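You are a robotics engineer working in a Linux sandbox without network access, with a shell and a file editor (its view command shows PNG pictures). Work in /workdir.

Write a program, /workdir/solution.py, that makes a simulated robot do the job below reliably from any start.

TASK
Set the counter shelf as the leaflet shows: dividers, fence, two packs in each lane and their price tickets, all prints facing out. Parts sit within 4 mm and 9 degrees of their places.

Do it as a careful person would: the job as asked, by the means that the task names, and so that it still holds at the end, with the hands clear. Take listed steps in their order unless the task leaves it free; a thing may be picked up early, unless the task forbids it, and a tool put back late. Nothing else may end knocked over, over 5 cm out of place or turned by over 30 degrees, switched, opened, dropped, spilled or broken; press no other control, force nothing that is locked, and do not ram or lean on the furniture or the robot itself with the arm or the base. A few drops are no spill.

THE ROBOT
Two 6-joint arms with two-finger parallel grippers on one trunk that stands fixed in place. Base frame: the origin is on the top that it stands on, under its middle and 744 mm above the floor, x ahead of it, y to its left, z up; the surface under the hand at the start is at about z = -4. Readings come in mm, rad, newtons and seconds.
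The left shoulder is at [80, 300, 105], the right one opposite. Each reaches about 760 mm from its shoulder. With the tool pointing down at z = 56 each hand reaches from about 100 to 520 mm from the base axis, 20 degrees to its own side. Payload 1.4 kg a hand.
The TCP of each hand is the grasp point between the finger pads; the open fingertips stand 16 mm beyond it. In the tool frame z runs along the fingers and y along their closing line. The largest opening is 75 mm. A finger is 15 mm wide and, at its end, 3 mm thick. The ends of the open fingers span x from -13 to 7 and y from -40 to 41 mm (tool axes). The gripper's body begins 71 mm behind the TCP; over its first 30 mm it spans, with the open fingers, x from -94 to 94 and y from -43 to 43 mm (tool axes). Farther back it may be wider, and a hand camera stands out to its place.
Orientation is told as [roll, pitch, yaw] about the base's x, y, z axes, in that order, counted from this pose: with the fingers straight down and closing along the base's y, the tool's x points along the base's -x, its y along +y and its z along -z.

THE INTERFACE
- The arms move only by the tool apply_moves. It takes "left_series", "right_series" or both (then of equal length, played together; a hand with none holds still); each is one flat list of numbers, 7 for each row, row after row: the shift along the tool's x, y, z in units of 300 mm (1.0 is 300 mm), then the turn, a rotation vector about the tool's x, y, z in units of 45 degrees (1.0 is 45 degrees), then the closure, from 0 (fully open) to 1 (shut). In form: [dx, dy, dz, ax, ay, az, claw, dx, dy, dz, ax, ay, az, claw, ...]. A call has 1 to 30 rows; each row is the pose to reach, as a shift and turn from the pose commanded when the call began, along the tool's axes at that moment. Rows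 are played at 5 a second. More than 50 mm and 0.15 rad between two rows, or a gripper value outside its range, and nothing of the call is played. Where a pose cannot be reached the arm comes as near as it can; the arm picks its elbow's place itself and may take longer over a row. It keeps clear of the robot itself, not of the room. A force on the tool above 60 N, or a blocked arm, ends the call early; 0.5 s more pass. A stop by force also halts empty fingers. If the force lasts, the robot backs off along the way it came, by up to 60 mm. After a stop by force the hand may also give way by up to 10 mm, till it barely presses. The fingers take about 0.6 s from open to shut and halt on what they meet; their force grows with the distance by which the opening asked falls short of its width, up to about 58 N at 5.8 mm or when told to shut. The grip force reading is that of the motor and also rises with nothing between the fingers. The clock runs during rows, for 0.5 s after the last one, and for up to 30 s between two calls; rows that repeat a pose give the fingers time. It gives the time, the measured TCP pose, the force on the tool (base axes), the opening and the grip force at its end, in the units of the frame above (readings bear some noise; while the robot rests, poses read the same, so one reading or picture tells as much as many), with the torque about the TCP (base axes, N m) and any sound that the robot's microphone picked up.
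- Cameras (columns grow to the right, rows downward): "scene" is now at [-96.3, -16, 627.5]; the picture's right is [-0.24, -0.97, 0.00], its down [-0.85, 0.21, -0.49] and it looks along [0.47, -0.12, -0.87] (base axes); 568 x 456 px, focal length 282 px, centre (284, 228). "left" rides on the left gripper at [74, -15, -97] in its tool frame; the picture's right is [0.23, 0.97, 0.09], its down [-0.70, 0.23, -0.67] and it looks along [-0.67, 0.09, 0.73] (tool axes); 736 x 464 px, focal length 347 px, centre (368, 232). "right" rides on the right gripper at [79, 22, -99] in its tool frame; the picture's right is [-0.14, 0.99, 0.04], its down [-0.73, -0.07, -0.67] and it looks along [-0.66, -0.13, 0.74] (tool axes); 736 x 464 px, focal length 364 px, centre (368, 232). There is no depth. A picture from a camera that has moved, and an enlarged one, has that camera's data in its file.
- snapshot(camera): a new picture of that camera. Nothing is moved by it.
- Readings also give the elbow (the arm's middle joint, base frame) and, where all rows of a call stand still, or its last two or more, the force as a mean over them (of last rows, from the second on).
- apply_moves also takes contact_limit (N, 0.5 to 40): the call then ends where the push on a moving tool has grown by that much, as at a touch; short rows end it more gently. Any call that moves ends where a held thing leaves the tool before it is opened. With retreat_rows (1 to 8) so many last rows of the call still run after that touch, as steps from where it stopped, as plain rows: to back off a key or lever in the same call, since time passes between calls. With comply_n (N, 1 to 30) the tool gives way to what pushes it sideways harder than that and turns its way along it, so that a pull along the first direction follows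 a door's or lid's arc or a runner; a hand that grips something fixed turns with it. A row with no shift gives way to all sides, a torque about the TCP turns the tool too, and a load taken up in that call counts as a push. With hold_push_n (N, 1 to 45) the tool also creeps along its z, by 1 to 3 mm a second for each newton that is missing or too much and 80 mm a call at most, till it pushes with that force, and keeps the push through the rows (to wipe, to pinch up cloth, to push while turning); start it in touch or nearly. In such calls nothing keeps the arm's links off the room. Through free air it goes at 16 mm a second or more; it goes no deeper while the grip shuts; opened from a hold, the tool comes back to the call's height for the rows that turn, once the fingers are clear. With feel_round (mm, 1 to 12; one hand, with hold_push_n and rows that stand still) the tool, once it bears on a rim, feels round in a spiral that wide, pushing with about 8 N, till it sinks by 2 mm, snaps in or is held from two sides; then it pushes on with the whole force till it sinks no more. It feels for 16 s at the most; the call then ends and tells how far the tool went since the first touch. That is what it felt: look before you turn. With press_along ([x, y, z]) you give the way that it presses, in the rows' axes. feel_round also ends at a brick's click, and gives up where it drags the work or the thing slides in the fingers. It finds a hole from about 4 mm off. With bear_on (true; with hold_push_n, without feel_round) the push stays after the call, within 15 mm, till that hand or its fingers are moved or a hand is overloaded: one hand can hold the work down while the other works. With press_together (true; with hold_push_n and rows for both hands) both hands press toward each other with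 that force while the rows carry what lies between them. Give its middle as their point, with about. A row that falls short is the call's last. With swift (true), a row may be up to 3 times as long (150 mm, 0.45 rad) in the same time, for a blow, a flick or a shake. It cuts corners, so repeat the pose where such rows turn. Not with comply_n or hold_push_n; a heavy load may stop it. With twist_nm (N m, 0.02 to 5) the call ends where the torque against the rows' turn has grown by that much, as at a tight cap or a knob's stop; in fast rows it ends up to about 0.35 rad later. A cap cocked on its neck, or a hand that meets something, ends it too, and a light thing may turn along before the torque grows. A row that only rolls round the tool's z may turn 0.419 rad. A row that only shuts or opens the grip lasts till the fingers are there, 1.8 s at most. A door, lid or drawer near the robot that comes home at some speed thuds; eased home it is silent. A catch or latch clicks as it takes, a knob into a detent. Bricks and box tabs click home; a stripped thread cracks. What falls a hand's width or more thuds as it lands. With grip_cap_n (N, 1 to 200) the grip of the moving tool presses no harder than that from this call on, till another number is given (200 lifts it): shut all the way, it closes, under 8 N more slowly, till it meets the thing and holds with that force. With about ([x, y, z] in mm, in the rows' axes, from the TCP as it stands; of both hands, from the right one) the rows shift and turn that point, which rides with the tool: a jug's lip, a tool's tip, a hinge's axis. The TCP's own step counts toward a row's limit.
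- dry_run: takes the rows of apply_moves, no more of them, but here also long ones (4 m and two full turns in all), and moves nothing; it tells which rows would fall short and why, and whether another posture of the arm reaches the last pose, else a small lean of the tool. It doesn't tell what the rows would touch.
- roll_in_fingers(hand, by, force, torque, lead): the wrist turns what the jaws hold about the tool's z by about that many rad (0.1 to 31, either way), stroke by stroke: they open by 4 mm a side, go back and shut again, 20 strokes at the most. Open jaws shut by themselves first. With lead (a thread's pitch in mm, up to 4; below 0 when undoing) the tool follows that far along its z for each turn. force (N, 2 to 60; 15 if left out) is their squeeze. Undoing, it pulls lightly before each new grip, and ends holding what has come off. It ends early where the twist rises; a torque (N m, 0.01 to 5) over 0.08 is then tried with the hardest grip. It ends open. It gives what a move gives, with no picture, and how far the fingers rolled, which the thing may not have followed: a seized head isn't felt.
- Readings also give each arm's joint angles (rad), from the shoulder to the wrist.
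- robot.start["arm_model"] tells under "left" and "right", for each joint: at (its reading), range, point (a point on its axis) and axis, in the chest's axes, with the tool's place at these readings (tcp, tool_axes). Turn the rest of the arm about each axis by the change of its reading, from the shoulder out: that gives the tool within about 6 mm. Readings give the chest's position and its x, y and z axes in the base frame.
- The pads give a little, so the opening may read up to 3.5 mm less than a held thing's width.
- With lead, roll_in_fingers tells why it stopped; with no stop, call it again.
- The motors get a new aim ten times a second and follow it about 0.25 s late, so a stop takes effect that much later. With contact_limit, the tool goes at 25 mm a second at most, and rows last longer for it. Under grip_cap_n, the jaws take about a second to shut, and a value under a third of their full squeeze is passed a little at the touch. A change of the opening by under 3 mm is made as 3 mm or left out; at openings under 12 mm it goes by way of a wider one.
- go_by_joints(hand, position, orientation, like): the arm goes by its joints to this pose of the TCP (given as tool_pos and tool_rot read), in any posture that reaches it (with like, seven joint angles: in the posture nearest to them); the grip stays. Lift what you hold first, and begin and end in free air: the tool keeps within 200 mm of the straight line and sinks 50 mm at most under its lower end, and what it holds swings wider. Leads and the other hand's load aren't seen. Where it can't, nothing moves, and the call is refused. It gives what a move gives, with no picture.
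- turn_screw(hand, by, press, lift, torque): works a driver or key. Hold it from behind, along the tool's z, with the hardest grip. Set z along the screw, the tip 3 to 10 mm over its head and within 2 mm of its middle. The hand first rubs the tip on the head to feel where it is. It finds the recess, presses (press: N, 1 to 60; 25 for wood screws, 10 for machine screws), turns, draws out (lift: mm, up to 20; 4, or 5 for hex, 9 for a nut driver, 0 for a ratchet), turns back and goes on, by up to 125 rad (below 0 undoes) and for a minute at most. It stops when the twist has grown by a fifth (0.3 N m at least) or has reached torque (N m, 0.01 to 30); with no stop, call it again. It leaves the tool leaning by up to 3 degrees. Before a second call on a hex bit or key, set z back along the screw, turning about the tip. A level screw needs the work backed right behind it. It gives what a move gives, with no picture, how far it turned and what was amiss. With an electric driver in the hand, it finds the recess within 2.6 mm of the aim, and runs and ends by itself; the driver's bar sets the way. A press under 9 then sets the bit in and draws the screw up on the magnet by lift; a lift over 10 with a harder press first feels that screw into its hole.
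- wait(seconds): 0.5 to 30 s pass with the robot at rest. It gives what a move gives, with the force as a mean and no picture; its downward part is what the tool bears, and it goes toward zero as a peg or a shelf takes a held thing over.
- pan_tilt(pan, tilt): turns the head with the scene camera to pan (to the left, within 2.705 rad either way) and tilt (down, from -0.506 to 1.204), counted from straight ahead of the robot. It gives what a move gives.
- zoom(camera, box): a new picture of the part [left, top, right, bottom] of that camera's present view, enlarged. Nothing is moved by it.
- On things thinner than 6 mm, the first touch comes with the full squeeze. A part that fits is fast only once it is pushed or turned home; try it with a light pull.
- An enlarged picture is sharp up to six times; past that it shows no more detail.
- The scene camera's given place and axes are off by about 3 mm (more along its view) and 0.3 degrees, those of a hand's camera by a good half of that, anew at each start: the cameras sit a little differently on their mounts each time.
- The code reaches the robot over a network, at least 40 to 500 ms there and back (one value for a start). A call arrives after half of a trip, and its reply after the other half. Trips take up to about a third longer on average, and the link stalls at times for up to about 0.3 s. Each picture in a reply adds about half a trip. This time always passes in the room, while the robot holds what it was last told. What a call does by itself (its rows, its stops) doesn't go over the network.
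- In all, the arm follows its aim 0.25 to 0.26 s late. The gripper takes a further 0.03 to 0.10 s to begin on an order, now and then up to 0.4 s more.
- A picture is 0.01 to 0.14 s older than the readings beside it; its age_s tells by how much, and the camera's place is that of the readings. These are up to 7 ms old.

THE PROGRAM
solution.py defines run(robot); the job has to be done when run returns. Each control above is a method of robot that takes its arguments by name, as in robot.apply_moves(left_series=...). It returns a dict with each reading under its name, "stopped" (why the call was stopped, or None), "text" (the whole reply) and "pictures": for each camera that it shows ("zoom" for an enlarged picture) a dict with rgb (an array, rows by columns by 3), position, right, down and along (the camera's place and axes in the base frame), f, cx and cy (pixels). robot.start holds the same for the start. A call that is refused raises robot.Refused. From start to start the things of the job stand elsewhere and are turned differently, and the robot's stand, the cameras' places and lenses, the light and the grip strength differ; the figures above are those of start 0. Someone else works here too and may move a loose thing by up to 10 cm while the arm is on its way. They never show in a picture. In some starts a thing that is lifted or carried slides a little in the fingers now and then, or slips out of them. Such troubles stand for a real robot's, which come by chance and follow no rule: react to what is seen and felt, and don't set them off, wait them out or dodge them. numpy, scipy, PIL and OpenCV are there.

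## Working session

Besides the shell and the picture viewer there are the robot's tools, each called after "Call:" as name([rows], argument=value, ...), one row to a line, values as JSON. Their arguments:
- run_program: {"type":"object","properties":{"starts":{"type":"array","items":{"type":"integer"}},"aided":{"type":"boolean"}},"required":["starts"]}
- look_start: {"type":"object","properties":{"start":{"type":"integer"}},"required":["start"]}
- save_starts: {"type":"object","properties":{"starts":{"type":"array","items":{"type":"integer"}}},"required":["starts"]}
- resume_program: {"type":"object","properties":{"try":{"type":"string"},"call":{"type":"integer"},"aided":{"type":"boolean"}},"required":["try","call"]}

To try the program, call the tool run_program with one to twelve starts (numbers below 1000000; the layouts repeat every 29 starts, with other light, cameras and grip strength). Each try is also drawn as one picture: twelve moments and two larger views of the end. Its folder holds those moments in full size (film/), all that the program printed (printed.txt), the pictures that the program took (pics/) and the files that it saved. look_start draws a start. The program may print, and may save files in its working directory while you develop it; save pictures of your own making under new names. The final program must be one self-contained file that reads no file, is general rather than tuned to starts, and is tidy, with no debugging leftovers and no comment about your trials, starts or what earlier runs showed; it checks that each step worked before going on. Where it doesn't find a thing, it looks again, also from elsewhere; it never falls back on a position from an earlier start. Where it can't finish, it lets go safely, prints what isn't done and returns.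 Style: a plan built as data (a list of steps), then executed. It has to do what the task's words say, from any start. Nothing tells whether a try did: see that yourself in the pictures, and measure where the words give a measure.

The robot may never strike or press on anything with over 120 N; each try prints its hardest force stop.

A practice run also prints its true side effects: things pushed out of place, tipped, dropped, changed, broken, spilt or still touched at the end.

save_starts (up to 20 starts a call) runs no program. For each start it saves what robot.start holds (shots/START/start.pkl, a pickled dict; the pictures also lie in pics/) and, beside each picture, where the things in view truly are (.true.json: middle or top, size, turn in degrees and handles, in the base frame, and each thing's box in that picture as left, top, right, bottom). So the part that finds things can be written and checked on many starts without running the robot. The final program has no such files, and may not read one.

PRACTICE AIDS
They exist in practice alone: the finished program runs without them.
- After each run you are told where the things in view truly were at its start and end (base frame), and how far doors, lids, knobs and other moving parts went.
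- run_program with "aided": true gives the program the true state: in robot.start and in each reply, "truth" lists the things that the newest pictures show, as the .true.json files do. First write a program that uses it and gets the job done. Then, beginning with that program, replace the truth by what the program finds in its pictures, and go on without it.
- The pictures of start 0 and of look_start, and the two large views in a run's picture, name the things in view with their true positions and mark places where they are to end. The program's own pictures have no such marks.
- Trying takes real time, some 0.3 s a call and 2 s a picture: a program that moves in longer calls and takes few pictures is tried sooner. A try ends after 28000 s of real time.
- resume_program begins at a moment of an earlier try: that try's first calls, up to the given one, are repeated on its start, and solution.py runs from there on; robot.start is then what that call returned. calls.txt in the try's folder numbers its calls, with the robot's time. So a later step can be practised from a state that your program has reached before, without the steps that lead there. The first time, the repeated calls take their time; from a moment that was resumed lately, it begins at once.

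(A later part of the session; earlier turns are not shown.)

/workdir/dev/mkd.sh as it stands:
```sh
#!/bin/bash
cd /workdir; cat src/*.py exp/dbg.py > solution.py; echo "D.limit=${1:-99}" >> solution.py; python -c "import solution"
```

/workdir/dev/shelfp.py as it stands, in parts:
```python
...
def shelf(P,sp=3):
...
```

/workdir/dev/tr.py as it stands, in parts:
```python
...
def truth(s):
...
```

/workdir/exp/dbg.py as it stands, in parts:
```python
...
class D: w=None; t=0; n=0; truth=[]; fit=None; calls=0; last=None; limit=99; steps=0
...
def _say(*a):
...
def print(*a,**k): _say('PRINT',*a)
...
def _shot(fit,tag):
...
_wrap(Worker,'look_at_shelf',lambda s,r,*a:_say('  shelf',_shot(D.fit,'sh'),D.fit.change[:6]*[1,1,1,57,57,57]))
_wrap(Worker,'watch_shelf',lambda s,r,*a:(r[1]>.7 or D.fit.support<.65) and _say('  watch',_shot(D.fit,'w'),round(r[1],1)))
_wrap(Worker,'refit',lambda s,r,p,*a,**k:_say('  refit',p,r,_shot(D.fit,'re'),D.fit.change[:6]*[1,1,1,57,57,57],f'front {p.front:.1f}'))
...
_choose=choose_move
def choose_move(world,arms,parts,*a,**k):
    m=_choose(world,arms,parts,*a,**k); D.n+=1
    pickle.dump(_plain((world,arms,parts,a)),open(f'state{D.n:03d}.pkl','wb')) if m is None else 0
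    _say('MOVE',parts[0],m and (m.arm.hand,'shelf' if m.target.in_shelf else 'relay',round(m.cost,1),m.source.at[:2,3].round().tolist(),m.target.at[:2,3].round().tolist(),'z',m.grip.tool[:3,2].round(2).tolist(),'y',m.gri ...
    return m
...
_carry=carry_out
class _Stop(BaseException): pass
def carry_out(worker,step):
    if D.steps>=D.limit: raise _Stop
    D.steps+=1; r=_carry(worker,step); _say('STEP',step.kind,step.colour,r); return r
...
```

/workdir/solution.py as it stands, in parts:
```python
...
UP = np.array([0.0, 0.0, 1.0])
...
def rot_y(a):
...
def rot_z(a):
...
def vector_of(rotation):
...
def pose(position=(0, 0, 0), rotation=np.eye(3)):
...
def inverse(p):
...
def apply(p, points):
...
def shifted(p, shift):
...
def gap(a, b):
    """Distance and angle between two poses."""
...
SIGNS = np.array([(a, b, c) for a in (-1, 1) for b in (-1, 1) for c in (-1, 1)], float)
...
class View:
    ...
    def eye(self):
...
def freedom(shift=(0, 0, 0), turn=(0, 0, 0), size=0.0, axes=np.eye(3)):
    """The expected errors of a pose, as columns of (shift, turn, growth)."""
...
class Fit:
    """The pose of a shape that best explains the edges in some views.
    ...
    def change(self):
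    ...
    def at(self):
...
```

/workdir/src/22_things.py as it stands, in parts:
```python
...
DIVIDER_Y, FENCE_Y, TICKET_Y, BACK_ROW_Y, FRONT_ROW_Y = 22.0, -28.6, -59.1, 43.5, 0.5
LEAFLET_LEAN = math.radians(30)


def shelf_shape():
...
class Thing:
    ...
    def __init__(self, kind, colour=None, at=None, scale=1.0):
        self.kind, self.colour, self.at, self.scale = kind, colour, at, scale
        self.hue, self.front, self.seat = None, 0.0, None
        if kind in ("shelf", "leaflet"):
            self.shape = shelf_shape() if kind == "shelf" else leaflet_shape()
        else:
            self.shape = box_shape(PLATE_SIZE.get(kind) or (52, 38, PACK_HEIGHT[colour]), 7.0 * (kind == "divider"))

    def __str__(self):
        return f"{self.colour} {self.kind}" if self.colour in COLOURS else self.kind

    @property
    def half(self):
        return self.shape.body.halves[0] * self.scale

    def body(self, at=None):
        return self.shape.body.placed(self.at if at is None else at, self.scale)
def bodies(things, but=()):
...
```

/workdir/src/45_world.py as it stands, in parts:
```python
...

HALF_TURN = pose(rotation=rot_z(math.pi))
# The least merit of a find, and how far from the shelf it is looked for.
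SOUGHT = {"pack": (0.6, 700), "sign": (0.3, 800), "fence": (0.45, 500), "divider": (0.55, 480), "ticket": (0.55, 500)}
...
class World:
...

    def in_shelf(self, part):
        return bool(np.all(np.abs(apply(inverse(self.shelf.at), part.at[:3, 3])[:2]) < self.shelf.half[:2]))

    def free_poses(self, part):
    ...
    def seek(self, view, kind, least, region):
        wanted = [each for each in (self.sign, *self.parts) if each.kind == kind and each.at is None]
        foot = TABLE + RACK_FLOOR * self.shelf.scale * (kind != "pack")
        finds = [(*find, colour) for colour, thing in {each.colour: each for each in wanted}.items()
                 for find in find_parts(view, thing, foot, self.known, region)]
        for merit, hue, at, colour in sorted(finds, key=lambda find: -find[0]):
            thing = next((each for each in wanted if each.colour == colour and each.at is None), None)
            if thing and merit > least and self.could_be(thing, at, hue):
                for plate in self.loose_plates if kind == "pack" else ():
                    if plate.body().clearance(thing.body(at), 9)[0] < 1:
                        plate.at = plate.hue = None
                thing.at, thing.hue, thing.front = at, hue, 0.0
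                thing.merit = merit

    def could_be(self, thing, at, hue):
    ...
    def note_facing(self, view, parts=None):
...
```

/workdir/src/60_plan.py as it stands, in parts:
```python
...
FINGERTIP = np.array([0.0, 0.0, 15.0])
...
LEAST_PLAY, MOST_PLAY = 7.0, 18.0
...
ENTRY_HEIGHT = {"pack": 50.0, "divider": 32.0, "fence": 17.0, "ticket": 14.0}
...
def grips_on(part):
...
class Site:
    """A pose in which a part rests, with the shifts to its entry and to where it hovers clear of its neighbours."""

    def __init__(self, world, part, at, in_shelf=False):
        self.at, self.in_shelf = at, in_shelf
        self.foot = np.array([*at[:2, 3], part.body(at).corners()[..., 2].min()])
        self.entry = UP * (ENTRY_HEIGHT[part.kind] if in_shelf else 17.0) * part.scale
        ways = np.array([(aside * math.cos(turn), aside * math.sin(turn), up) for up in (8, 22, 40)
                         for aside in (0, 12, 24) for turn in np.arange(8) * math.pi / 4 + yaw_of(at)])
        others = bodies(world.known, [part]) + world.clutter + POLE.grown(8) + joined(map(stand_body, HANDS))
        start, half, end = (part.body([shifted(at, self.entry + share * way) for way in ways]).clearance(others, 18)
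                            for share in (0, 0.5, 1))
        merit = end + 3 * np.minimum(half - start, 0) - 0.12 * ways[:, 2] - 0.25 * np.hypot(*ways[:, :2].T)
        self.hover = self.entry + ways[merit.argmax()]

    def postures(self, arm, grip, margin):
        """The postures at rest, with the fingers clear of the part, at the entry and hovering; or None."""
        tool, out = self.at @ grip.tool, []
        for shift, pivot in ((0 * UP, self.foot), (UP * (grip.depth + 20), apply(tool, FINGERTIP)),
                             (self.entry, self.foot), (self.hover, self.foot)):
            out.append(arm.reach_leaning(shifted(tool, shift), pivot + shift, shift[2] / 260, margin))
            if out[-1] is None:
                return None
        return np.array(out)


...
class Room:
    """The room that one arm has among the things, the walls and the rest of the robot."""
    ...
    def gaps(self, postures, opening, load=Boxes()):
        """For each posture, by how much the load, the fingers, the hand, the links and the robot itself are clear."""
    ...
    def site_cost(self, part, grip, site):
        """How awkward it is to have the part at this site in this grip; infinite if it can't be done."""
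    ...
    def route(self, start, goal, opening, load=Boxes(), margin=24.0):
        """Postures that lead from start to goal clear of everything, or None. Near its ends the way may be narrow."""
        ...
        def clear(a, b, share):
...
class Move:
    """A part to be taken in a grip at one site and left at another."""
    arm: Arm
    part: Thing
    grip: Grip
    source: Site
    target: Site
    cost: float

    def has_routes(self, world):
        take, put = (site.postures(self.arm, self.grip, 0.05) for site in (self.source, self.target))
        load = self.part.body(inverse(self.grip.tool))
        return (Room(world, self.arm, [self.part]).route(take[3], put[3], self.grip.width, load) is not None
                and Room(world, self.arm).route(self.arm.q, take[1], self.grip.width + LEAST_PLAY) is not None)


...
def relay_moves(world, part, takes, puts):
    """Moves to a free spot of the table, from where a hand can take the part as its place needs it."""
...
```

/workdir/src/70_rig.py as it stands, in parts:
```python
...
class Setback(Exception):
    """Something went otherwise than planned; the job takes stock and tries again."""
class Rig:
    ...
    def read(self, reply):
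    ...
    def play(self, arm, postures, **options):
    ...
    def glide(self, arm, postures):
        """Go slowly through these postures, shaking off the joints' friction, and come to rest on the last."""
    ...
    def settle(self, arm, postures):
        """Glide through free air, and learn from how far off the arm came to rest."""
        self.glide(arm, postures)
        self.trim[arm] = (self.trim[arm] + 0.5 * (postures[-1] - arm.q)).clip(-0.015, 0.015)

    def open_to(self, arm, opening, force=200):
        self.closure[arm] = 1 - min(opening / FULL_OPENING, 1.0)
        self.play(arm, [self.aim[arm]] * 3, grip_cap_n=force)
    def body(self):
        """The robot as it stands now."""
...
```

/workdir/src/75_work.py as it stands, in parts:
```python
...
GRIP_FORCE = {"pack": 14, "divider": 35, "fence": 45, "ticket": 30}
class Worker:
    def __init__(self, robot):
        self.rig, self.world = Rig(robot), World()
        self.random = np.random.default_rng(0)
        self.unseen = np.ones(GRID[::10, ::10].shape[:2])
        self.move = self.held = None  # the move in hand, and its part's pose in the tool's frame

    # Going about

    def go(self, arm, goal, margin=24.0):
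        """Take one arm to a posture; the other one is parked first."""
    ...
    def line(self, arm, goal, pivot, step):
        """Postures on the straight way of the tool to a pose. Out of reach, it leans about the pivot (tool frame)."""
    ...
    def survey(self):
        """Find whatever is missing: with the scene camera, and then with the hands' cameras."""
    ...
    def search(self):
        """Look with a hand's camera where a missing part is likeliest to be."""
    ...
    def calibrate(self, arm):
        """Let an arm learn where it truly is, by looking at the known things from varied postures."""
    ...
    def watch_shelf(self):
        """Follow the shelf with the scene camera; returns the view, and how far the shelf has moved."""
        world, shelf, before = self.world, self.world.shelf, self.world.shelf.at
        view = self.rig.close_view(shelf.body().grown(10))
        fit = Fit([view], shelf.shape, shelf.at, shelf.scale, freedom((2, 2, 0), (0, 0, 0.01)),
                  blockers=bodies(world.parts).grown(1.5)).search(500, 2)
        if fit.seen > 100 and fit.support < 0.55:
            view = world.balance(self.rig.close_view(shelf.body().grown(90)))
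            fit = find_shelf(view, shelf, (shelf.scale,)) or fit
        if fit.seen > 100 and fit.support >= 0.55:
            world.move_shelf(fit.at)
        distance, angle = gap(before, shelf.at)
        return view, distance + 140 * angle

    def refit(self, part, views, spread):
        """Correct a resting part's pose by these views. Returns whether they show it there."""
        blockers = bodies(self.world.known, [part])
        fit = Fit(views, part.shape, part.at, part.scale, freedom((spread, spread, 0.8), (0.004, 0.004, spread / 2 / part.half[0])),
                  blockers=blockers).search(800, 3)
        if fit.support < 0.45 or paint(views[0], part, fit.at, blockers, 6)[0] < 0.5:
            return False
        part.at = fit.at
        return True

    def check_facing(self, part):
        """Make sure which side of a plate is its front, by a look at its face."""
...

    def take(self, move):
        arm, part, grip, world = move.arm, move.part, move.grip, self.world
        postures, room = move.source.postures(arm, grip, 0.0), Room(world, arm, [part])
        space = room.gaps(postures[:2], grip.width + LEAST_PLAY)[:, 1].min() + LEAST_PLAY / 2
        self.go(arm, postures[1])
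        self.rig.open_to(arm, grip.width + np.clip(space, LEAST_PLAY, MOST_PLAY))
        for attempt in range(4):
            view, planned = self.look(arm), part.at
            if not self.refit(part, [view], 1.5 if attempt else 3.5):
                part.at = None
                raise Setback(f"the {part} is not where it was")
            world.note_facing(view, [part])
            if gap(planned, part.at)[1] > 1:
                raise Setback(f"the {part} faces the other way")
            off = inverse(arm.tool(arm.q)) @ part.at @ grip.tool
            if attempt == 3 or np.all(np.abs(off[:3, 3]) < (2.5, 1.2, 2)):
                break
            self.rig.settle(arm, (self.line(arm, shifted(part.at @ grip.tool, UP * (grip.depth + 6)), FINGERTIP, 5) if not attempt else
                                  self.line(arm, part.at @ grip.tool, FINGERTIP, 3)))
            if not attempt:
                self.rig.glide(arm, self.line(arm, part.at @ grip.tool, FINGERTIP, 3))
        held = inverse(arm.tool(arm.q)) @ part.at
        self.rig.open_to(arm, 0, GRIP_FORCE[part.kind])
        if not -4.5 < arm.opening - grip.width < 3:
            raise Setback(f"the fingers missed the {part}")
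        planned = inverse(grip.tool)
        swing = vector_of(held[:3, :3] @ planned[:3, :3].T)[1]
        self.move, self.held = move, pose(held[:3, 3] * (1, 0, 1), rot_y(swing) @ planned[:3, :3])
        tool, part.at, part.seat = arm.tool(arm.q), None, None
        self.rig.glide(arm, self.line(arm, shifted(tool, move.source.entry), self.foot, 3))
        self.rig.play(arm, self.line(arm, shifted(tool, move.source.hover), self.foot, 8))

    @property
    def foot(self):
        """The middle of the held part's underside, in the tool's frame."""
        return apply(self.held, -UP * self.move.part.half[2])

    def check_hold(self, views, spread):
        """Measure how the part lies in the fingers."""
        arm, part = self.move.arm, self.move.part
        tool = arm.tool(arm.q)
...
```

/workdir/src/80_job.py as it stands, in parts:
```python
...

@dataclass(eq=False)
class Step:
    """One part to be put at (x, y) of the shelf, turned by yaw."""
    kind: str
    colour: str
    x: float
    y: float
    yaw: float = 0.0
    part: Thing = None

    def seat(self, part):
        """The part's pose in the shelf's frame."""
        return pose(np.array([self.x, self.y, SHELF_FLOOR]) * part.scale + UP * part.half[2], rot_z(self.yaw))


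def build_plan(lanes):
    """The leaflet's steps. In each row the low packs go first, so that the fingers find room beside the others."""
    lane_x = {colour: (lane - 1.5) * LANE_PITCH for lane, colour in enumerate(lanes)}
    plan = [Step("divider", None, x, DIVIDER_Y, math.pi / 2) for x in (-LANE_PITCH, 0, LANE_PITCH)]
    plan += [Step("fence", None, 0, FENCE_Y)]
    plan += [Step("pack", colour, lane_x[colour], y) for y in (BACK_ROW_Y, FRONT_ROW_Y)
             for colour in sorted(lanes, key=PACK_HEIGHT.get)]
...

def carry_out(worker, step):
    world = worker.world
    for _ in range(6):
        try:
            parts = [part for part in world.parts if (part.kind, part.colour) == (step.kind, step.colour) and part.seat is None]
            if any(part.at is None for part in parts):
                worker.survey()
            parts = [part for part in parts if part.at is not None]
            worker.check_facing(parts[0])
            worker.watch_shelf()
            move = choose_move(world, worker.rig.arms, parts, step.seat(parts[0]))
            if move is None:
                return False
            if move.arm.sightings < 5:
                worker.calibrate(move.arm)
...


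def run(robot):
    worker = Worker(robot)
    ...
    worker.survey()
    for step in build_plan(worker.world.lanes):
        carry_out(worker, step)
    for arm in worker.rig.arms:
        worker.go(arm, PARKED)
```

Call:
run_program(starts=[16], aided=true)

```text
start 16: the program ran to its end; ended at 121 s after 75 calls; force stops 0; side effects: lane divider is still touched; lane shelf is still touched; picture: runs/019_start16/film.png
truly, at the start (base frame, mm): counter shelf middle [373.0, 41.0, 59.0], turned -71.0 degrees; shelf divider middle [330.0, 353.0, 27.0], turned -102.0 degrees; shelf divider middle [334.0, 324.0, 27.0], turned -111.0 degrees; shelf divider middle [300.0, 299.0, 27.0], turned -111.0 degrees; front fence middle [234.0, 75.0, 21.0], turned -102.0 degrees; tape pack middle [183.0, 117.0, 36.0], turned -103.0 degrees; tape pack middle [248.0, -285.0, 36.0], turned -173.0 degrees; red price ticket middle [194.0, -144.0, 21.0], turned -102.0 degrees; crayon box middle [353.0, -272.0, 44.0], turned 49.0 degrees; crayon box middle [237.0, 396.0, 44.0], turned 72.0 degrees; yellow price ticket middle [197.0, -228.0, 21.0], turned -87.0 degrees; chalk box middle [447.0, 289.0, 40.0], turned 168.0 degrees; chalk box middle [296.0, -165.0, 40.0], turned 60.0 degrees; blue price ticket middle [225.0, -142.0, 21.0], turned -85.0 degrees; glue stick pack middle [423.0, 408.0, 42.0], turned 95.0 degrees; glue stick pack middle [419.0, -383.0, 42.0], turned -60.0 degrees
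truly, at the end (base frame, mm): counter shelf middle [434.0, -235.0, 59.0], turned -78.0 degrees; shelf divider middle [418.0, -105.0, 60.0], turned -78.0 degrees; tape pack middle [248.0, -285.0, 36.0], turned -173.0 degrees; crayon box middle [342.0, -288.0, 44.0], turned 43.0 degrees; chalk box middle [296.0, -165.0, 40.0], turned 60.0 degrees; glue stick pack middle [421.0, -400.0, 42.0], turned -70.0 degrees; leaflet middle [632.0, 4.0, 131.0], turned -103.0 degrees
Traceback (most recent call last):
  File "solution.py", line 1638, in measure
    views = [self.look(arm)] if seat is None else [self.watch_shelf()[0], self.look_at_shelf(arm)]
                                                                          ~~~~~~~~~~~~~~~~~~^^^^^
  File "solution.py", line 1740, in g
    try: r=f(self,*a,**k)
           ~^^^^^^^^^^^^^
  File "solution.py", line 1536, in look_at_shelf
    raise Setback("the hand's camera doesn't find the shelf")
<run_path>.Setback: the hand's camera doesn't find the shelf
cpu 23 calls 71
judge 0 ['divider ([-67.2, -9.1, 24.5], 0.0, 2)', 'divider ([-130.5, -9.1, 24.5], 0.0, 2)', 'divider ([-193.8, -9.1, 24.5], 0.0, 2)', 'fence ([-344.8, -104.5, -9.0], -24.0, 0)', 'red pack ([105.2, -232.8, -14.0], -95.0, 0)']
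```

```bash
cd /workdir && cat runs/019_start16/log.txt | cut -c1-200 | tail -42; tail -22 runs/019_start16/calls.txt | cut -c1-160
```

```text
    try: _run(spy)
         ~~~~^^^^^
  File "solution.py", line 1728, in run
    carry_out(worker, step)
    ~~~~~~~~~^^^^^^^^^^^^^^
  File "solution.py", line 1826, in carry_out
    D.steps+=1; r=_carry(worker,step); _say('STEP',step.kind,step.colour,r); return r
                  ~~~~~~^^^^^^^^^^^^^
  File "solution.py", line 1711, in carry_out
    worker.leave(seat)
    ~~~~~~~~~~~~^^^^^^
  File "solution.py", line 1653, in leave
    measure(0.5)
    ~~~~~~~^^^^^
  File "solution.py", line 1638, in measure
    views = [self.look(arm)] if seat is None else [self.watch_shelf()[0], self.look_at_shelf(arm)]
                                                                          ~~~~~~~~~~~~~~~~~~^^^^^
  File "solution.py", line 1740, in g
    try: r=f(self,*a,**k)
           ~^^^^^^^^^^^^^
  File "solution.py", line 1536, in look_at_shelf
    raise Setback("the hand's camera doesn't find the shelf")
<run_path>.Setback: the hand's camera doesn't find the shelf

   117 c71 left [ -1.2  -1.1  -2.7 -15.3  13.1  13.8   3.5   0.2  -3.5  -0.2  -2.4   3.4  -6.    9.6   0.9   0.2  -0.3   2.9   0.3  -0.7]
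   117 c71 right [0. 0. 0. 0. 0. 0. 0. 0. 0. 0. 0. 0. 0. 0. 0. 0. 0. 0. 0. 0.]
   117 c74 JUDGE divider (array([-67.2,  -9.1,  24.5]), 0.0, 2) False
   117 c74 JUDGE divider (array([-130.5,   -9.1,   24.5]), 0.0, 2) False
   117 c74 JUDGE divider (array([-193.8,   -9.1,   24.5]), 0.0, 2) False
   117 c74 JUDGE fence (array([-344.8, -104.5,   -9. ]), -24.0, 0) False
   117 c74 JUDGE red pack (array([ 105.2, -232.8,  -14. ]), -95.0, 0) False
   117 c74 JUDGE blue pack (array([-128.8, -160.9,  -14. ]), 138.0, 0) False
   117 c74 JUDGE orange pack (array([ 63.7, -87.5, -14. ]), 8.0, 0) False
   117 c74 JUDGE yellow pack (array([  64.4, -141.5,  -13.5]), 121.0, 0) False
   117 c74 JUDGE red pack (array([ 105.2, -192.8,  -14. ]), -95.0, 0) False
   117 c74 JUDGE blue pack (array([-128.8, -120.9,  -14. ]), 138.0, 0) False
   117 c74 JUDGE orange pack (array([ 63.7, -47.5, -14. ]), 8.0, 0) False
   117 c74 JUDGE yellow pack (array([  64.4, -101.5,  -13.5]), 121.0, 0) False
   117 c74 JUDGE red ticket (array([ -43.9, -160.8,   -9. ]), -24.0, 0) False
   117 c74 JUDGE yellow ticket (array([ -24.5, -175.3,   -9. ]), -9.0, 0) False
   117 c74 JUDGE blue ticket (array([-166.1, -130.1,   -9. ]), -7.0, 0) False
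   117 c74 JUDGE orange ticket None False
54 88.7 s snapshot
55 94.6 s apply_moves
56 94.7 s zoom
57 94.8 s zoom
58 95.3 s snapshot
59 101.2 s apply_moves
60 101.3 s zoom
61 101.5 s zoom
62 102.0 s snapshot
63 107.9 s apply_moves
64 107.9 s zoom
65 108.1 s zoom
66 108.5 s snapshot
67 115.2 s apply_moves
68 117.4 s apply_moves
69 117.5 s zoom
70 117.6 s zoom
71 118.0 s snapshot
72 118.2 s zoom
73 118.3 s zoom
74 118.4 s zoom
75 121.2 s pan_tilt
```

View /workdir/runs/019_start16/film.png

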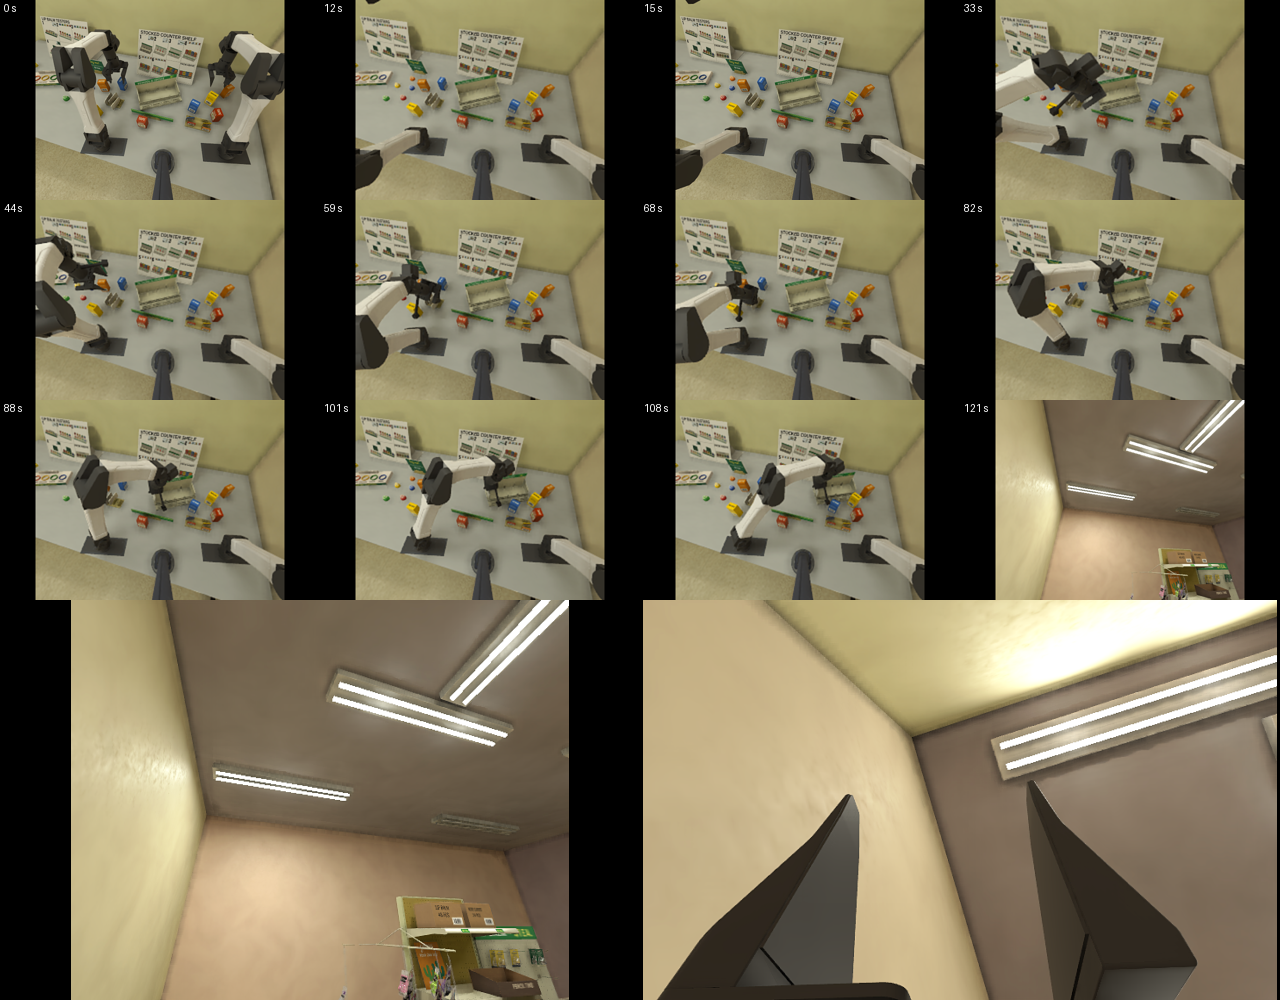

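```bash
cd /workdir && grep -v locate runs/019_start16/log.txt | cut -c1-170 | sed -n 4,30p; python - <<'E'
import json
last=None
for l in open('/workdir/runs/019_start16/truth.txt'):
    n,j=l.split(' ',1); t=json.loads(j); t=t['things'] if isinstance(t,dict) else t
    for x in t:
        if x['name']=='counter shelf' and (x['centre'],x['yaw'])!=last: last=(x['centre'],x['yaw']); print(n,last)
E
```

```text
    60 c37   open 12.9 13.5 0.1
    60 c38   refit divider True #9 s0.76/123 [ 1.1  1.   0.3 -0.  -0.  -0.2] front 0.0
    64 c39   glide 3 off [-1.9  0.2 -0.9] trim [0. 0. 0. 0. 0. 0.]
    68 c40   glide 9 off [0.3 0.6 0.3] trim [-0.7 -1.2  0.8 -5.1 -0.3 -0.1]
    68 c41   refit divider True #11 s0.63/97 [-1.5 -0.5  0.1 -0.1  0.  -0. ] front 0.0
    71 c42   glide 1 off [1.  0.2 0.5] trim [-0.7 -1.2  0.8 -5.1 -0.3 -0.1]
    71 c43   refit divider True #13 s0.69/113 [-0.6  0.9  0.9 -0.1  0.   0.2] front 0.0
    73 c44   open 0 2.9 33.6
    76 c45   glide 6 off [-1.1 -0.3 -1.5] trim [-0.7  0.9 -1.  -1.  -0.2  0.8]
    81 c49   watch #14 s0.89/831 63.6
    81 c50   shelf #15 s0.61/126 [-2.3 -0.4 -0.3 -0.2 -0.1 -0. ]
    81 c50   hold #16 s0.89/64 [ 0.7  0.2 -1.   0.  -0.2 -0. ] foot-target [ 23.6 -13.5  42.1  -1.7  -0.3   0.4] F [-1.2, 4.4, 2.1]
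    88 c51   glide 18 off [-9.  26.6 -3.1] trim [-0.7  0.9 -1.  -1.  -0.2  0.8]
    88 c53   watch #17 s0.81/807 41.0
    88 c54   shelf #18 s0.69/158 [ 0.  -0.1 -0.1 -0.  -0.   0. ]
    88 c54   hold #19 s0.83/38 [ 0.8  0.6 -0.7  0.  -0.3  0. ] foot-target [30.2 23.7 27.9 -6.6  0.1  0.1] F [-1.4, 5.9, -0.4]
    95 c55   glide 17 off [-9.1 20.1 -2.7] trim [ -7.1   2.5  -7.6 -15.  -15.   11.5]
    95 c57   watch #20 s0.82/806 48.2
    95 c58   shelf #21 s0.71/166 [-0.2  0.   0.  -0.  -0.   0.1]
    95 c58   hold #22 s0.82/37 [ 0.6  0.5 -0.6 -0.  -0.3  0. ] foot-target [29.8 68.8 27.2 -5.3 -0.7 -1.9] F [-1.5, 6.5, 0.0]
   101 c59   glide 17 off [-8.9 19.1 -0.2] trim [ -9.9   2.8 -10.3 -15.  -15.   15. ]
   101 c61   watch #23 s0.80/798 48.2
   101 c62   shelf #24 s0.69/169 [-0.2  0.2 -0.  -0.1 -0.   0.1]
   101 c62   hold #25 s0.82/37 [ 0.4  0.4 -0.6 -0.  -0.3 -0. ] foot-target [ 28.4 115.3  29.7  -4.6  -0.8  -3.2] F [-3.8, 11.0, -3.5]
   108 c63   glide 17 off [-6.8 10.7 -2.5] trim [-12.7   6.  -12.1 -15.  -15.   15. ]
   108 c65   watch #26 s0.70/783 56.7
   108 c66   shelf #27 s0.70/172 [-0.2  0.2 -0.2 -0.2 -0.   0.2]
1 ([373.0, 41.0, 59.0], -71.0)
36 ([363.0, -20.0, 59.0], -71.0)
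47 ([363.0, -21.0, 59.0], -71.0)
51 ([374.0, -55.0, 59.0], -73.0)
55 ([388.0, -96.0, 59.0], -75.0)
59 ([402.0, -138.0, 59.0], -76.0)
63 ([417.0, -190.0, 59.0], -77.0)
67 ([434.0, -235.0, 59.0], -78.0)
```

```bash
cd /workdir && stat -c '%y %n' solution.py runs/019_start16/film.png && python - <<'E'
import re
def sub(f,a,b,c=1):
    s=open(f).read(); assert a in s,(f,a); open(f,'w').write(s.replace(a,b,c))
f='src/60_plan.py'
sub(f,'''    """A pose in which a part rests, with the shifts to its entry and to where it hovers clear of its neighbours."""

    def __init__(self, world, part, at, in_shelf=False):
        self.at, self.in_shelf = at, in_shelf
''','''    """A pose in which a part rests, with the shifts to its entry and to where it hovers clear of its neighbours."""

    def __init__(self, world, part, at):
        self.at, self.seat = at, world.seat_of(at)
''')
sub(f,"(ENTRY_HEIGHT[part.kind] if in_shelf else 17.0)","(17.0 if self.seat is None else ENTRY_HEIGHT[part.kind])")
sub(f,'''    """A part to be taken in a grip at one site and left at another."""''','''    """A part to be taken in a grip at one site and left at another. A part that is held has no source."""''')
sub(f,'''        take, put = (site.postures(self.arm, self.grip, 0.05) for site in (self.source, self.target))
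        load = self.part.body(inverse(self.grip.tool))
        return (Room(world, self.arm, [self.part]).route(take[3], put[3], self.grip.width, load) is not None
                and Room(world, self.arm).route(self.arm.q, take[1], self.grip.width + LEAST_PLAY) is not None)
''','''        arm, grip = self.arm, self.grip
        take, put = (site.postures(arm, grip, 0.05) if site else [arm.q] * 4 for site in (self.source, self.target))
        return (Room(world, arm, [self.part]).route(take[3], put[3], grip.width, self.part.body(inverse(grip.tool)))
                and Room(world, arm).route(arm.q, take[1], grip.width + LEAST_PLAY))
''')
s=open(f).read()
s=s[:s.index("def choose_move")]+'''def choose_move(world, arms, parts, seat, begun=None):
    """The best move that brings one of these parts to its seat in the shelf, or to a spot on the way there.

    With a move that is begun, the part stays in its grip.
    """
    moves, options = [], []
    for part in parts:
        targets = [Site(world, part, world.shelf.at @ seat @ turn) for turn in part.likenesses]
        holds = list(itertools.product([Room(world, arm, [part]) for arm in arms], grips_on(part)))
        if begun:
            takes = [(0.0, Room(world, begun.arm), begun.grip, None)]
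        else:
            source = Site(world, part, part.at)
            takes = [(room.site_cost(part, grip, source), room, grip, source) for room, grip in holds]
        moves += [Move(room.arm, part, grip, source, target, cost + grip.cost + room.site_cost(part, grip, target))
                  for cost, room, grip, source in takes if cost < math.inf for target in targets]
        options.append((part, takes, list(itertools.product(holds, targets))))

    def best(moves):
        moves = sorted(moves, key=lambda each: each.cost)[:6]
        return next((move for move in moves if move.cost < math.inf and move.has_routes(world)), None)

    direct = best(moves)
    if direct and (begun or direct.cost < 3.5):
        return direct
    relay = best([move for part, takes, puts in options for move in relay_moves(
        world, part, takes, [(room.site_cost(part, grip, site), room, grip, site) for (room, grip), site in puts])])
    return min(filter(None, (direct, relay)), key=lambda each: each.cost, default=None)
'''
open(f,'w').write(s)
f='src/45_world.py'
sub(f,'''    def in_shelf(self, part):
        return bool(np.all(np.abs(apply(inverse(self.shelf.at), part.at[:3, 3])[:2]) < self.shelf.half[:2]))
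''','''    def seat_of(self, at):
        """This pose in the shelf's frame, or None if it lies outside the shelf."""
        seat = inverse(self.shelf.at) @ at
        return seat if np.all(np.abs(seat[:2, 3]) < self.shelf.half[:2]) else None

    def put(self, part, at):
        """Note where a part rests; with None, that it is in a hand or lost."""
        part.at, part.seat = at, None if at is None else self.seat_of(at)
''')
sub(f,"HALF_TURN = pose(rotation=rot_z(math.pi))\n","")
sub(f,"                thing.merit = merit\n","")
f='src/22_things.py'
sub(f,"LEAFLET_LEAN = math.radians(30)\n","LEAFLET_LEAN = math.radians(30)\nHALF_TURN = pose(rotation=rot_z(math.pi))\n")
sub(f,"        self.hue, self.front, self.seat = None, 0.0, None\n","        self.hue, self.front, self.seat = None, 0.0, None\n        self.likenesses = (np.eye(4), HALF_TURN) if kind == \"divider\" else (np.eye(4),)\n")
f='src/70_rig.py'
sub(f,'''        self.glide(arm, postures)
        self.trim[arm] = (self.trim[arm] + 0.5 * (postures[-1] - arm.q)).clip(-0.015, 0.015)
''','''        self.glide(arm, postures)
        if gap(arm.tool(postures[-1]), arm.tool(arm.q))[0] > 7:
            raise Setback(f"something holds the {arm.hand} arm back")
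        self.trim[arm] = (0.8 * self.trim[arm] + 0.5 * (postures[-1] - arm.q)).clip(-0.012, 0.012)
''')
f='src/75_work.py'
sub(f,'''        """Follow the shelf with the scene camera; returns the view, and how far the shelf has moved."""''','''        """Follow the shelf with the scene camera, whose view is returned."""''')
sub(f,'''        return view, distance + 140 * angle
''','''        if distance + 140 * angle > 5:
            raise Setback("the shelf has been moved")
        return view
''')
sub(f,'''        part.at = fit.at
        return True
''','''        self.world.put(part, fit.at)
        return True
''')
s=open(f).read()
s=s[:s.index("    def take(self, move):")]+'''    def take(self, move):
        """Go to a part, close in on it by the hand's camera, grip it and lift it clear."""
        arm, part, grip, world = move.arm, move.part, move.grip, self.world
        postures, room = move.source.postures(arm, grip, 0.0), Room(world, arm, [part])
        space = room.gaps(postures[:2], grip.width + LEAST_PLAY)[:, 1].min() + LEAST_PLAY / 2
        self.move = move
        self.go(arm, postures[1])
        self.watch_shelf()
        self.rig.open_to(arm, grip.width + np.clip(space, LEAST_PLAY, MOST_PLAY))
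        self.find_again(3.5)
        self.way_out = UP * (grip.depth + 20)
        for height in (grip.depth + 6, 0):
            for _ in range(3):
                self.rig.settle(arm, self.line(arm, shifted(part.at @ grip.tool, UP * height), FINGERTIP, 4))
                self.find_again(1.5)
                off = (inverse(arm.tool(arm.q)) @ shifted(part.at @ grip.tool, UP * height))[:3, 3]
                if np.all(np.abs(off) < (3, 2 if height else 1.3, 2.5)):
                    break
        held = inverse(arm.tool(arm.q)) @ part.at
        self.rig.open_to(arm, 0, GRIP_FORCE[part.kind])
        if not self.fingers_hold():
            self.rig.open_to(arm, grip.width + LEAST_PLAY)
            raise Setback(f"the fingers missed the {part}")
        planned = inverse(grip.tool)
        swing = vector_of(held[:3, :3] @ planned[:3, :3].T)[1]
        self.held, tool = pose(held[:3, 3] * (1, 0, 1), rot_y(swing) @ planned[:3, :3]), arm.tool(arm.q)
        world.put(part, None)
        self.rig.glide(arm, self.line(arm, shifted(tool, move.source.entry), self.foot, 3))
        self.rig.play(arm, self.line(arm, shifted(tool, move.source.hover), self.foot, 8))
        self.way_out = None

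    def find_again(self, spread):
        """Check with the hand's camera that the part to be taken is where the move has it."""
        arm, part, planned = self.move.arm, self.move.part, self.move.part.at
        view = self.look(arm)
        if not self.refit(part, [view], spread):
            self.world.put(part, None)
            raise Setback(f"the {part} is not where it was")
        self.world.note_facing(view, [part])
        if gap(planned, part.at)[1] > 1:
            raise Setback(f"the {part} faces the other way")

    def fingers_hold(self):
        width = self.move.grip.width
        return max(1.5, width - 5) < self.move.arm.opening < width + 3

    @property
    def foot(self):
        """The middle of the held part's underside, in the tool's frame."""
        return apply(self.held, -UP * self.move.part.half[2])

    def check_hold(self, views, spread):
        """Measure how the part lies in the fingers."""
        arm, part = self.move.arm, self.move.part
        tool = arm.tool(arm.q)
        loose = freedom((spread, 0.7, spread), (0.004, spread / 50, 0.004), axes=tool[:3, :3])
        fit = Fit(views, part.shape, tool @ self.held, part.scale, loose, tool[:3, 3], bodies(self.world.known))
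        fit.search(600, 3)
        if fit.support < 0.45:
            raise Setback(f"the {part} is not seen in the fingers")
        self.held = inverse(tool) @ fit.at

    def leave(self, move):
        """Carry the held part to the move's target, set it down there by the hand's camera and let go."""
        world, arm, part, site = self.world, move.arm, move.part, move.target
        look = self.look if site.seat is None else self.look_at_shelf

        def goal(shift):
            return shifted((site.at if site.seat is None else world.shelf.at @ site.seat) @ inverse(self.held), shift)

        def miss(shift, spread=0.7):
            """How far the part's foot is from its goal: along it, across it and upward."""
            self.watch_shelf()
            self.check_hold([look(arm)], spread)
            ends = apply(self.held, SIGNS[::2] * part.half)
            return np.abs((apply(arm.tool(arm.q), ends) - apply(goal(shift), ends)) @ site.at[:3, :3]).max(axis=0)

        self.move = move
        self.go(arm, site.postures(arm, move.grip, 0.0)[3])
        miss(site.hover, 2.0)
        for _ in range(4):
            self.rig.settle(arm, self.line(arm, goal(site.entry), self.foot, 4))
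            if np.all(miss(site.entry) < (1.5, 1.3, 4)):
                break
        self.way_out = site.entry
        for depth in (1, 3):
            self.rig.glide(arm, self.line(arm, goal(-depth * UP), self.foot, 2.5))
            if np.all(miss(0 * UP) < 2.2):
                break
        else:
            raise Setback(f"the {part} doesn't go into its place")
        tool = arm.tool(arm.q)
        world.put(part, tool @ self.held)
        self.held = self.way_out = None
        self.rig.open_to(arm, move.grip.width + LEAST_PLAY)
        self.rig.glide(arm, self.line(arm, shifted(tool, UP * (move.grip.depth + 20)), FINGERTIP, 3))
        if not self.refit(part, [look(arm)], 1.0):
            world.put(part, None)
            raise Setback(f"the {part} didn't stay where it was put")

    def back_off(self):
        """After a setback, see whether the part is still held, and draw the hand out from among the things."""
        if self.held is not None and not self.fingers_hold():
            print(f"The {self.move.part} has slipped out of the fingers.")
            self.held = None
        if self.way_out is not None:
            arm, way, self.way_out = self.move.arm, self.way_out, None
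            with suppress(Setback):
                self.rig.glide(arm, self.line(arm, shifted(arm.tool(arm.q), way), FINGERTIP, 3))
'''
s=s.replace("""        self.move = self.held = None  # the move in hand, and its part's pose in the tool's frame
""","""        self.move = self.held = None  # the move in hand, and its part's pose in the tool's frame
        self.way_out = None  # the shift that frees the hand, while it is among things
""")
open(f,'w').write(s)
f='src/80_job.py'
s=open(f).read()
a=s.index("def carry_out"); b=s.index("def run(")
s=s[:a]+'''def advance(worker, step, plan):
    """Make one move toward the step's end."""
    world, arms = worker.world, worker.rig.arms
    worker.watch_shelf()
    if worker.held is None:
        parts = [part for part in step.candidates(world) if not any(each.met_by(part) for each in plan)]
        if all(part.at is None for part in parts) or world.missing:
            worker.survey()
        parts = [part for part in parts if part.at is not None]
        if not parts:
            raise Setback(f"no {step} is to be seen")
        worker.check_facing(parts[0])
        move = choose_move(world, arms, parts, step.seat(parts[0]))
        if move is None:
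            raise Setback(f"no way is found to bring the {step} to its place")
        if move.arm.sightings < 5:
            return worker.calibrate(move.arm)
        worker.take(move)
        worker.watch_shelf()
    else:
        move = choose_move(world, arms, [worker.move.part], step.seat(worker.move.part), worker.move)
        if move is None:
            raise Setback(f"no way is found to set the {step} down")
    worker.leave(move)


def carry_out(worker, step, plan):
    setbacks = 0
    for _ in range(12):
        if step.is_done(worker.world) or setbacks >= 3:
            break
        try:
            advance(worker, step, plan)
        except Setback as setback:
            print(f"Setback: {setback}.")
            setbacks += 1
            worker.back_off()
    return step.is_done(worker.world)


'''+s[b:]
s=s.replace("""    part: Thing = None

""","""
    def __str__(self):
        return f"{self.colour or ''} {self.kind}".strip()

    def candidates(self, world):
        return [part for part in world.parts if str(part) == str(self)]

""").replace('''rot_z(self.yaw))
''','''rot_z(self.yaw))

    def met_by(self, part):
        return str(part) == str(self) and part.seat is not None and any(
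            np.all(np.less(gap(part.seat @ turn, self.seat(part)), TOLERANCE)) for turn in part.likenesses)

    def is_done(self, world):
        return any(map(self.met_by, world.parts))
''').replace("@dataclass(eq=False)\nclass Step","# How far off its place a part may seem: distance and angle, with room for the cameras' errors.\nTOLERANCE = (2.8, math.radians(6))\n\n\n@dataclass(eq=False)\nclass Step")
s=s.replace("""    for step in build_plan(worker.world.lanes):
        carry_out(worker, step)
""","""    plan = build_plan(worker.world.lanes)
    for step in plan:
        if not carry_out(worker, step, plan):
            break
""")
open(f,'w').write(s)
f='exp/dbg.py'
sub(f,"lambda s,r,*a:(r[1]>.7 or D.fit.support<.65) and _say('  watch',_shot(D.fit,'w'),round(r[1],1))","lambda s,r,*a:(r=='FAIL' or D.fit.support<.65 or np.abs(D.fit.change[:2]).max()>.6) and _say('  watch',_shot(D.fit,'w'),D.fit.change[[0,1,5]]*[1,1,57])")
sub(f,"'shelf' if m.target.in_shelf else 'relay',round(m.cost,1),m.source.at[:2,3].round().tolist()","'shelf' if m.target.seat is not None else 'relay',round(float(m.cost),1),m.source and m.source.at[:2,3].round().tolist()")
sub(f,"def carry_out(worker,step):","def carry_out(worker,step,*a):")
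sub(f,"r=_carry(worker,step);","r=_carry(worker,step,*a);")
E
grep -n "in_shelf\|\.merit" src/*.py dev/p1.py dev/p2.py dev/w1.py; dev/mkd.sh
```

```text
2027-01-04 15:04:06.469964413 +0000 solution.py
1970-01-01 00:00:00.000000000 +0000 runs/019_start16/film.png
dev/p1.py:24:            if m.target.in_shelf: o+=f'{m.cost:.0f}'; break
dev/p2.py:23:            if m.target.in_shelf: break
dev/w1.py:14:        if e>9 or 5<abs(a)<175: o+=f' OFF({p} {e:.0f} {a:.0f} m{p.merit:.2f})'
```

Call:
run_program(starts=[16], aided=true)

```text
start 16: the program ran to its end; ended at 320 s after 224 calls; force stops 0; side effects: lane fence is still touched; picture: runs/020_start16/film.png
truly, at the start (base frame, mm): counter shelf middle [373.0, 41.0, 59.0], turned -71.0 degrees; shelf divider middle [330.0, 353.0, 27.0], turned -102.0 degrees; shelf divider middle [334.0, 324.0, 27.0], turned -111.0 degrees; shelf divider middle [300.0, 299.0, 27.0], turned -111.0 degrees; front fence middle [234.0, 75.0, 21.0], turned -102.0 degrees; tape pack middle [183.0, 117.0, 36.0], turned -103.0 degrees; tape pack middle [248.0, -285.0, 36.0], turned -173.0 degrees; red price ticket middle [194.0, -144.0, 21.0], turned -102.0 degrees; crayon box middle [353.0, -272.0, 44.0], turned 49.0 degrees; crayon box middle [237.0, 396.0, 44.0], turned 72.0 degrees; yellow price ticket middle [197.0, -228.0, 21.0], turned -87.0 degrees; chalk box middle [447.0, 289.0, 40.0], turned 168.0 degrees; chalk box middle [296.0, -165.0, 40.0], turned 60.0 degrees; blue price ticket middle [225.0, -142.0, 21.0], turned -85.0 degrees; glue stick pack middle [423.0, 408.0, 42.0], turned 95.0 degrees; glue stick pack middle [419.0, -383.0, 42.0], turned -60.0 degrees
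truly, at the end (base frame, mm): counter shelf middle [373.0, 42.0, 59.0], turned -71.0 degrees; shelf divider middle [393.0, 48.0, 36.0], turned -71.0 degrees; shelf divider middle [413.0, -11.0, 36.0], turned -71.0 degrees; shelf divider middle [373.0, 108.0, 36.0], turned -71.0 degrees; front fence middle [278.0, 302.0, 683.0], turned 179.0 degrees; tape pack middle [183.0, 117.0, 36.0], turned -103.0 degrees; tape pack middle [248.0, -285.0, 36.0], turned -173.0 degrees; red price ticket middle [194.0, -144.0, 21.0], turned -102.0 degrees; crayon box middle [353.0, -272.0, 44.0], turned 49.0 degrees; yellow price ticket middle [197.0, -228.0, 21.0], turned -87.0 degrees; chalk box middle [296.0, -165.0, 40.0], turned 60.0 degrees; blue price ticket middle [225.0, -142.0, 21.0], turned -85.0 degrees
cpu 26 calls 220
judge 3 ['fence ([-274.5, 24.9, 651.0], -110.0, 140)', 'red pack ([-37.8, -195.7, -14.0], -32.0, 0)', 'blue pack ([139.0, -180.7, -14.0], 131.0, 0)', 'orange pack ([321.8, -135.4, -14.0], 11.0, 0)', 'yellow pack ([-347.3, -53.9, -13.5], 143.0, 0)']
```

```bash
cd /workdir; grep -E "STEP|MOVE|PRINT|STOP|SOUND" runs/020_start16/log.txt | cut -c1-170; awk '/STEP divider/{n++} n>=3' runs/020_start16/log.txt | grep -v -E "locate|JUDGE" | cut -c1-170 | head -40; grep "JUDGE div" runs/020_start16/log.txt
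```

```text
    13 c24 MOVE divider ('left', 'shelf', 0.7, [304.0, 298.0], [378.0, 106.0], 'z', [-0.59, -0.0, -0.81], 'y', [-0.0, -1.0, -0.0])
    48 c36 MOVE divider ('left', 'shelf', 0.7, [304.0, 298.0], [378.0, 106.0], 'z', [-0.59, -0.0, -0.81], 'y', [-0.0, -1.0, -0.0])
    90 c60 STEP divider None True
    90 c61 MOVE divider ('left', 'shelf', 1.4, [334.0, 353.0], [399.0, 46.0], 'z', [-0.41, -0.0, -0.91], 'y', [-0.0, -1.0, -0.0])
   132 c88 PRINT Setback: the divider doesn't go into its place.
   137 c90 MOVE divider ('left', 'shelf', 1.3, None, [399.0, 46.0], 'z', [-0.41, -0.0, -0.91], 'y', [-0.0, -1.0, -0.0])
   158 c105 STEP divider None True
   158 c106 MOVE divider ('left', 'shelf', 2.2, [338.0, 324.0], [419.0, -14.0], 'z', [-0.41, -0.0, -0.91], 'y', [-0.0, -1.0, -0.0])
   204 c139 PRINT Setback: the divider doesn't go into its place.
   209 c141 MOVE divider ('left', 'shelf', 1.1, None, [420.0, -14.0], 'z', [-0.41, -0.0, -0.91], 'y', [-0.0, -1.0, -0.0])
   236 c162 STEP divider None True
   236 c163 MOVE fence ('left', 'shelf', 1.2, [239.0, 73.0], [354.0, 31.0], 'z', [0.0, 0.0, -1.0], 'y', [0.0, 1.0, 0.0])
   273 c189 PRINT Setback: the fence doesn't go into its place.
   277 c191 MOVE fence ('left', 'shelf', 1.1, None, [354.0, 31.0], 'z', [0.0, 0.0, -1.0], 'y', [0.0, 1.0, 0.0])
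   292 c204 PRINT Setback: something holds the left arm back.
   292 c205 MOVE fence ('left', 'shelf', 1.1, None, [354.0, 31.0], 'z', [0.0, 0.0, -1.0], 'y', [0.0, 1.0, 0.0])
   306 c217 PRINT Setback: the fence doesn't go into its place.
   310 c218 STEP fence None False
   236 c162 STEP divider None True
   236 c163 MOVE fence ('left', 'shelf', 1.2, [239.0, 73.0], [354.0, 31.0], 'z', [0.0, 0.0, -1.0], 'y', [0.0, 1.0, 0.0])
   243 c166   open 21.5 21.0 0.0
   243 c167   refit fence True #78 s0.92/81 [-0.1  0.   0.1  0.   0.2  0. ] front 1.4
   246 c168   glide 3 off [3.  0.7 0.3] trim [ 2.6 -4.1  1.8 -6.9 10.5 -1.7]
   246 c169   refit fence True #79 s0.93/86 [-0.2 -0.6  0.3 -0.   0.1 -0. ] front 1.4
   249 c170   glide 1 off [ 1.4 -0.5  0.3] trim [ 0.3 -4.1  2.6 -4.6  3.  -0.2]
   249 c171   refit fence True #80 s0.88/118 [ 0.  -0.   0.1  0.   0.  -0.1] front 1.4
   253 c172   glide 6 off [ 1.  -0.2  1.2] trim [ 0.1 -3.3  2.7 -2.1 -0.2 -0.1]
   253 c173   refit fence True #81 s0.87/119 [-0.   0.1 -0.1 -0.  -0.1 -0. ] front 1.4
   254 c174   open 0 2.9 55.6
   258 c175   glide 6 off [-0.3 -0.4 -3. ] trim [-0.6 -2.   3.9 -2.8 -1.3 -0. ]
   261 c180   shelf #82 s0.86/362 [0.2 0.  0.2 0.1 0.2 0. ]
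   261 c180   hold #83 s0.89/37 [-0.   0.7 -0.4 -0.1  0.4  0.1] foot-target [  4.2 -12.   41.9   0.5  -0.8  -0.9] F [-5.3, 5.3, -2.8]
   266 c181   glide 8 off [-0.8 -1.1  0.6] trim [-0.6 -2.   3.9 -2.8 -1.3 -0. ]
   266 c183   shelf #84 s0.73/286 [ 0.1 -0.2 -0.1  0.1 -0.   0.1]
   266 c183   hold #85 s0.84/37 [-0.   0.6 -0.5 -0.1  0.6  0.1] foot-target [-0.6 -0.8 16.3 -0.2  0.3 -0.1] F [-1.8, 1.6, -1.8]
   270 c184   glide 7 off [-1.   0.6  4.3] trim [ 0.8 -1.9  4.9 -3.7 -0.1 -0. ]
   270 c186   shelf #86 s0.71/250 [ 0.1 -0.2 -0.1  0.1  0.   0.1]
   270 c186   hold #87 s0.80/24 [-0.1  0.6 -0.8 -0.2  0.9  0.1] foot-target [-1.5 -0.4  4.3  0.   0.2  0. ] F [0.5, -0.6, 1.1]
   273 c187   glide 3 off [-0.6  0.9  7.7] trim [ 0.8 -1.9  4.9 -3.7 -0.1 -0. ]
   273 c189   shelf #88 s0.71/253 [ 0.1 -0.3 -0.2  0.1 -0.1  0. ]
   273 c189   hold #89 s0.94/24 [-0.  -2.9 -0.5 -0.2  0.9  0. ] foot-target [-1.5 -4.   4.4  0.2 -0.1  0.1] F [3.0, -4.0, 4.1]
   273 c189 PRINT Setback: the fence doesn't go into its place.
   277 c190   glide 6 off [-0.1 -0.4 -0.3] trim [ 0.8 -1.9  4.9 -3.7 -0.1 -0. ]
   277 c191 MOVE fence ('left', 'shelf', 1.1, None, [354.0, 31.0], 'z', [0.0, 0.0, -1.0], 'y', [0.0, 1.0, 0.0])
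   279 c194   shelf #91 s0.80/343 [ 0.2 -0.2  0.1  0.1  0.1  0. ]
   279 c194   hold #92 s0.90/36 [-0.2  0.2 -4.3 -0.4  2.1  0.1] foot-target [-2.1 -7.7 37.8 -0.1  1.9  0.1] F [-3.5, 4.9, -3.1]
   283 c195   glide 6 off [-4.5  3.8  1.5] trim [ 0.8 -1.9  4.9 -3.7 -0.1 -0. ]
   283 c196   watch #93 s0.62/832 [-0.  -0.1 -0. ]
   283 c197   shelf #94 s0.76/250 [ 0.1 -0.3 -0.1  0.1 -0.   0. ]
   283 c197   hold #95 s0.92/36 [-0.2  0.4 -4.1 -0.7  1.6 -0.1] foot-target [-6.2 -5.1 17.6  0.3  1.2  0. ] F [-0.1, -0.2, -0.1]
   286 c198   glide 2 off [-2.5  4.4  2.1] trim [  2.8  -1.2   4.6 -12.   -4.7  -3.1]
   286 c200   shelf #96 s0.66/267 [ 0.1 -0.2 -0.1 -0.  -0.  -0. ]
   286 c200   hold #97 s0.94/36 [-0.2  0.2 -4.4 -0.6  1.9 -0. ] foot-target [-6.2 -1.6 18.2 -0.2  1.4  0.2] F [-1.6, 1.0, 0.0]
   289 c201   glide 2 off [-3.3  4.9  1.6] trim [  1.7   2.8   0.2 -12.   -7.   -4.3]
   289 c203   shelf #98 s0.72/263 [ 0.1 -0.2 -0.1  0.  -0.   0.1]
   289 c203   hold #99 s0.95/36 [-0.2  0.2 -4.6 -0.5  2.2 -0. ] foot-target [-6.5 -1.3 18.2 -0.3  1.7  0.2] F [5.1, -4.8, 4.7]
   292 c204   glide 2 off [-3.8  5.5  2.4] trim [  1.4   1.4   2.7 -12.   -9.4  -4.7]
   292 c204 PRINT Setback: something holds the left arm back.
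   317 c223 JUDGE divider (array([0.9, 1. , 0.5]), 0.0, 0) True
   317 c223 JUDGE divider (array([0.8, 0.4, 0.5]), 0.0, 0) True
   317 c223 JUDGE divider (array([-0.2,  0.1,  0.5]), 0.0, 0) True
```

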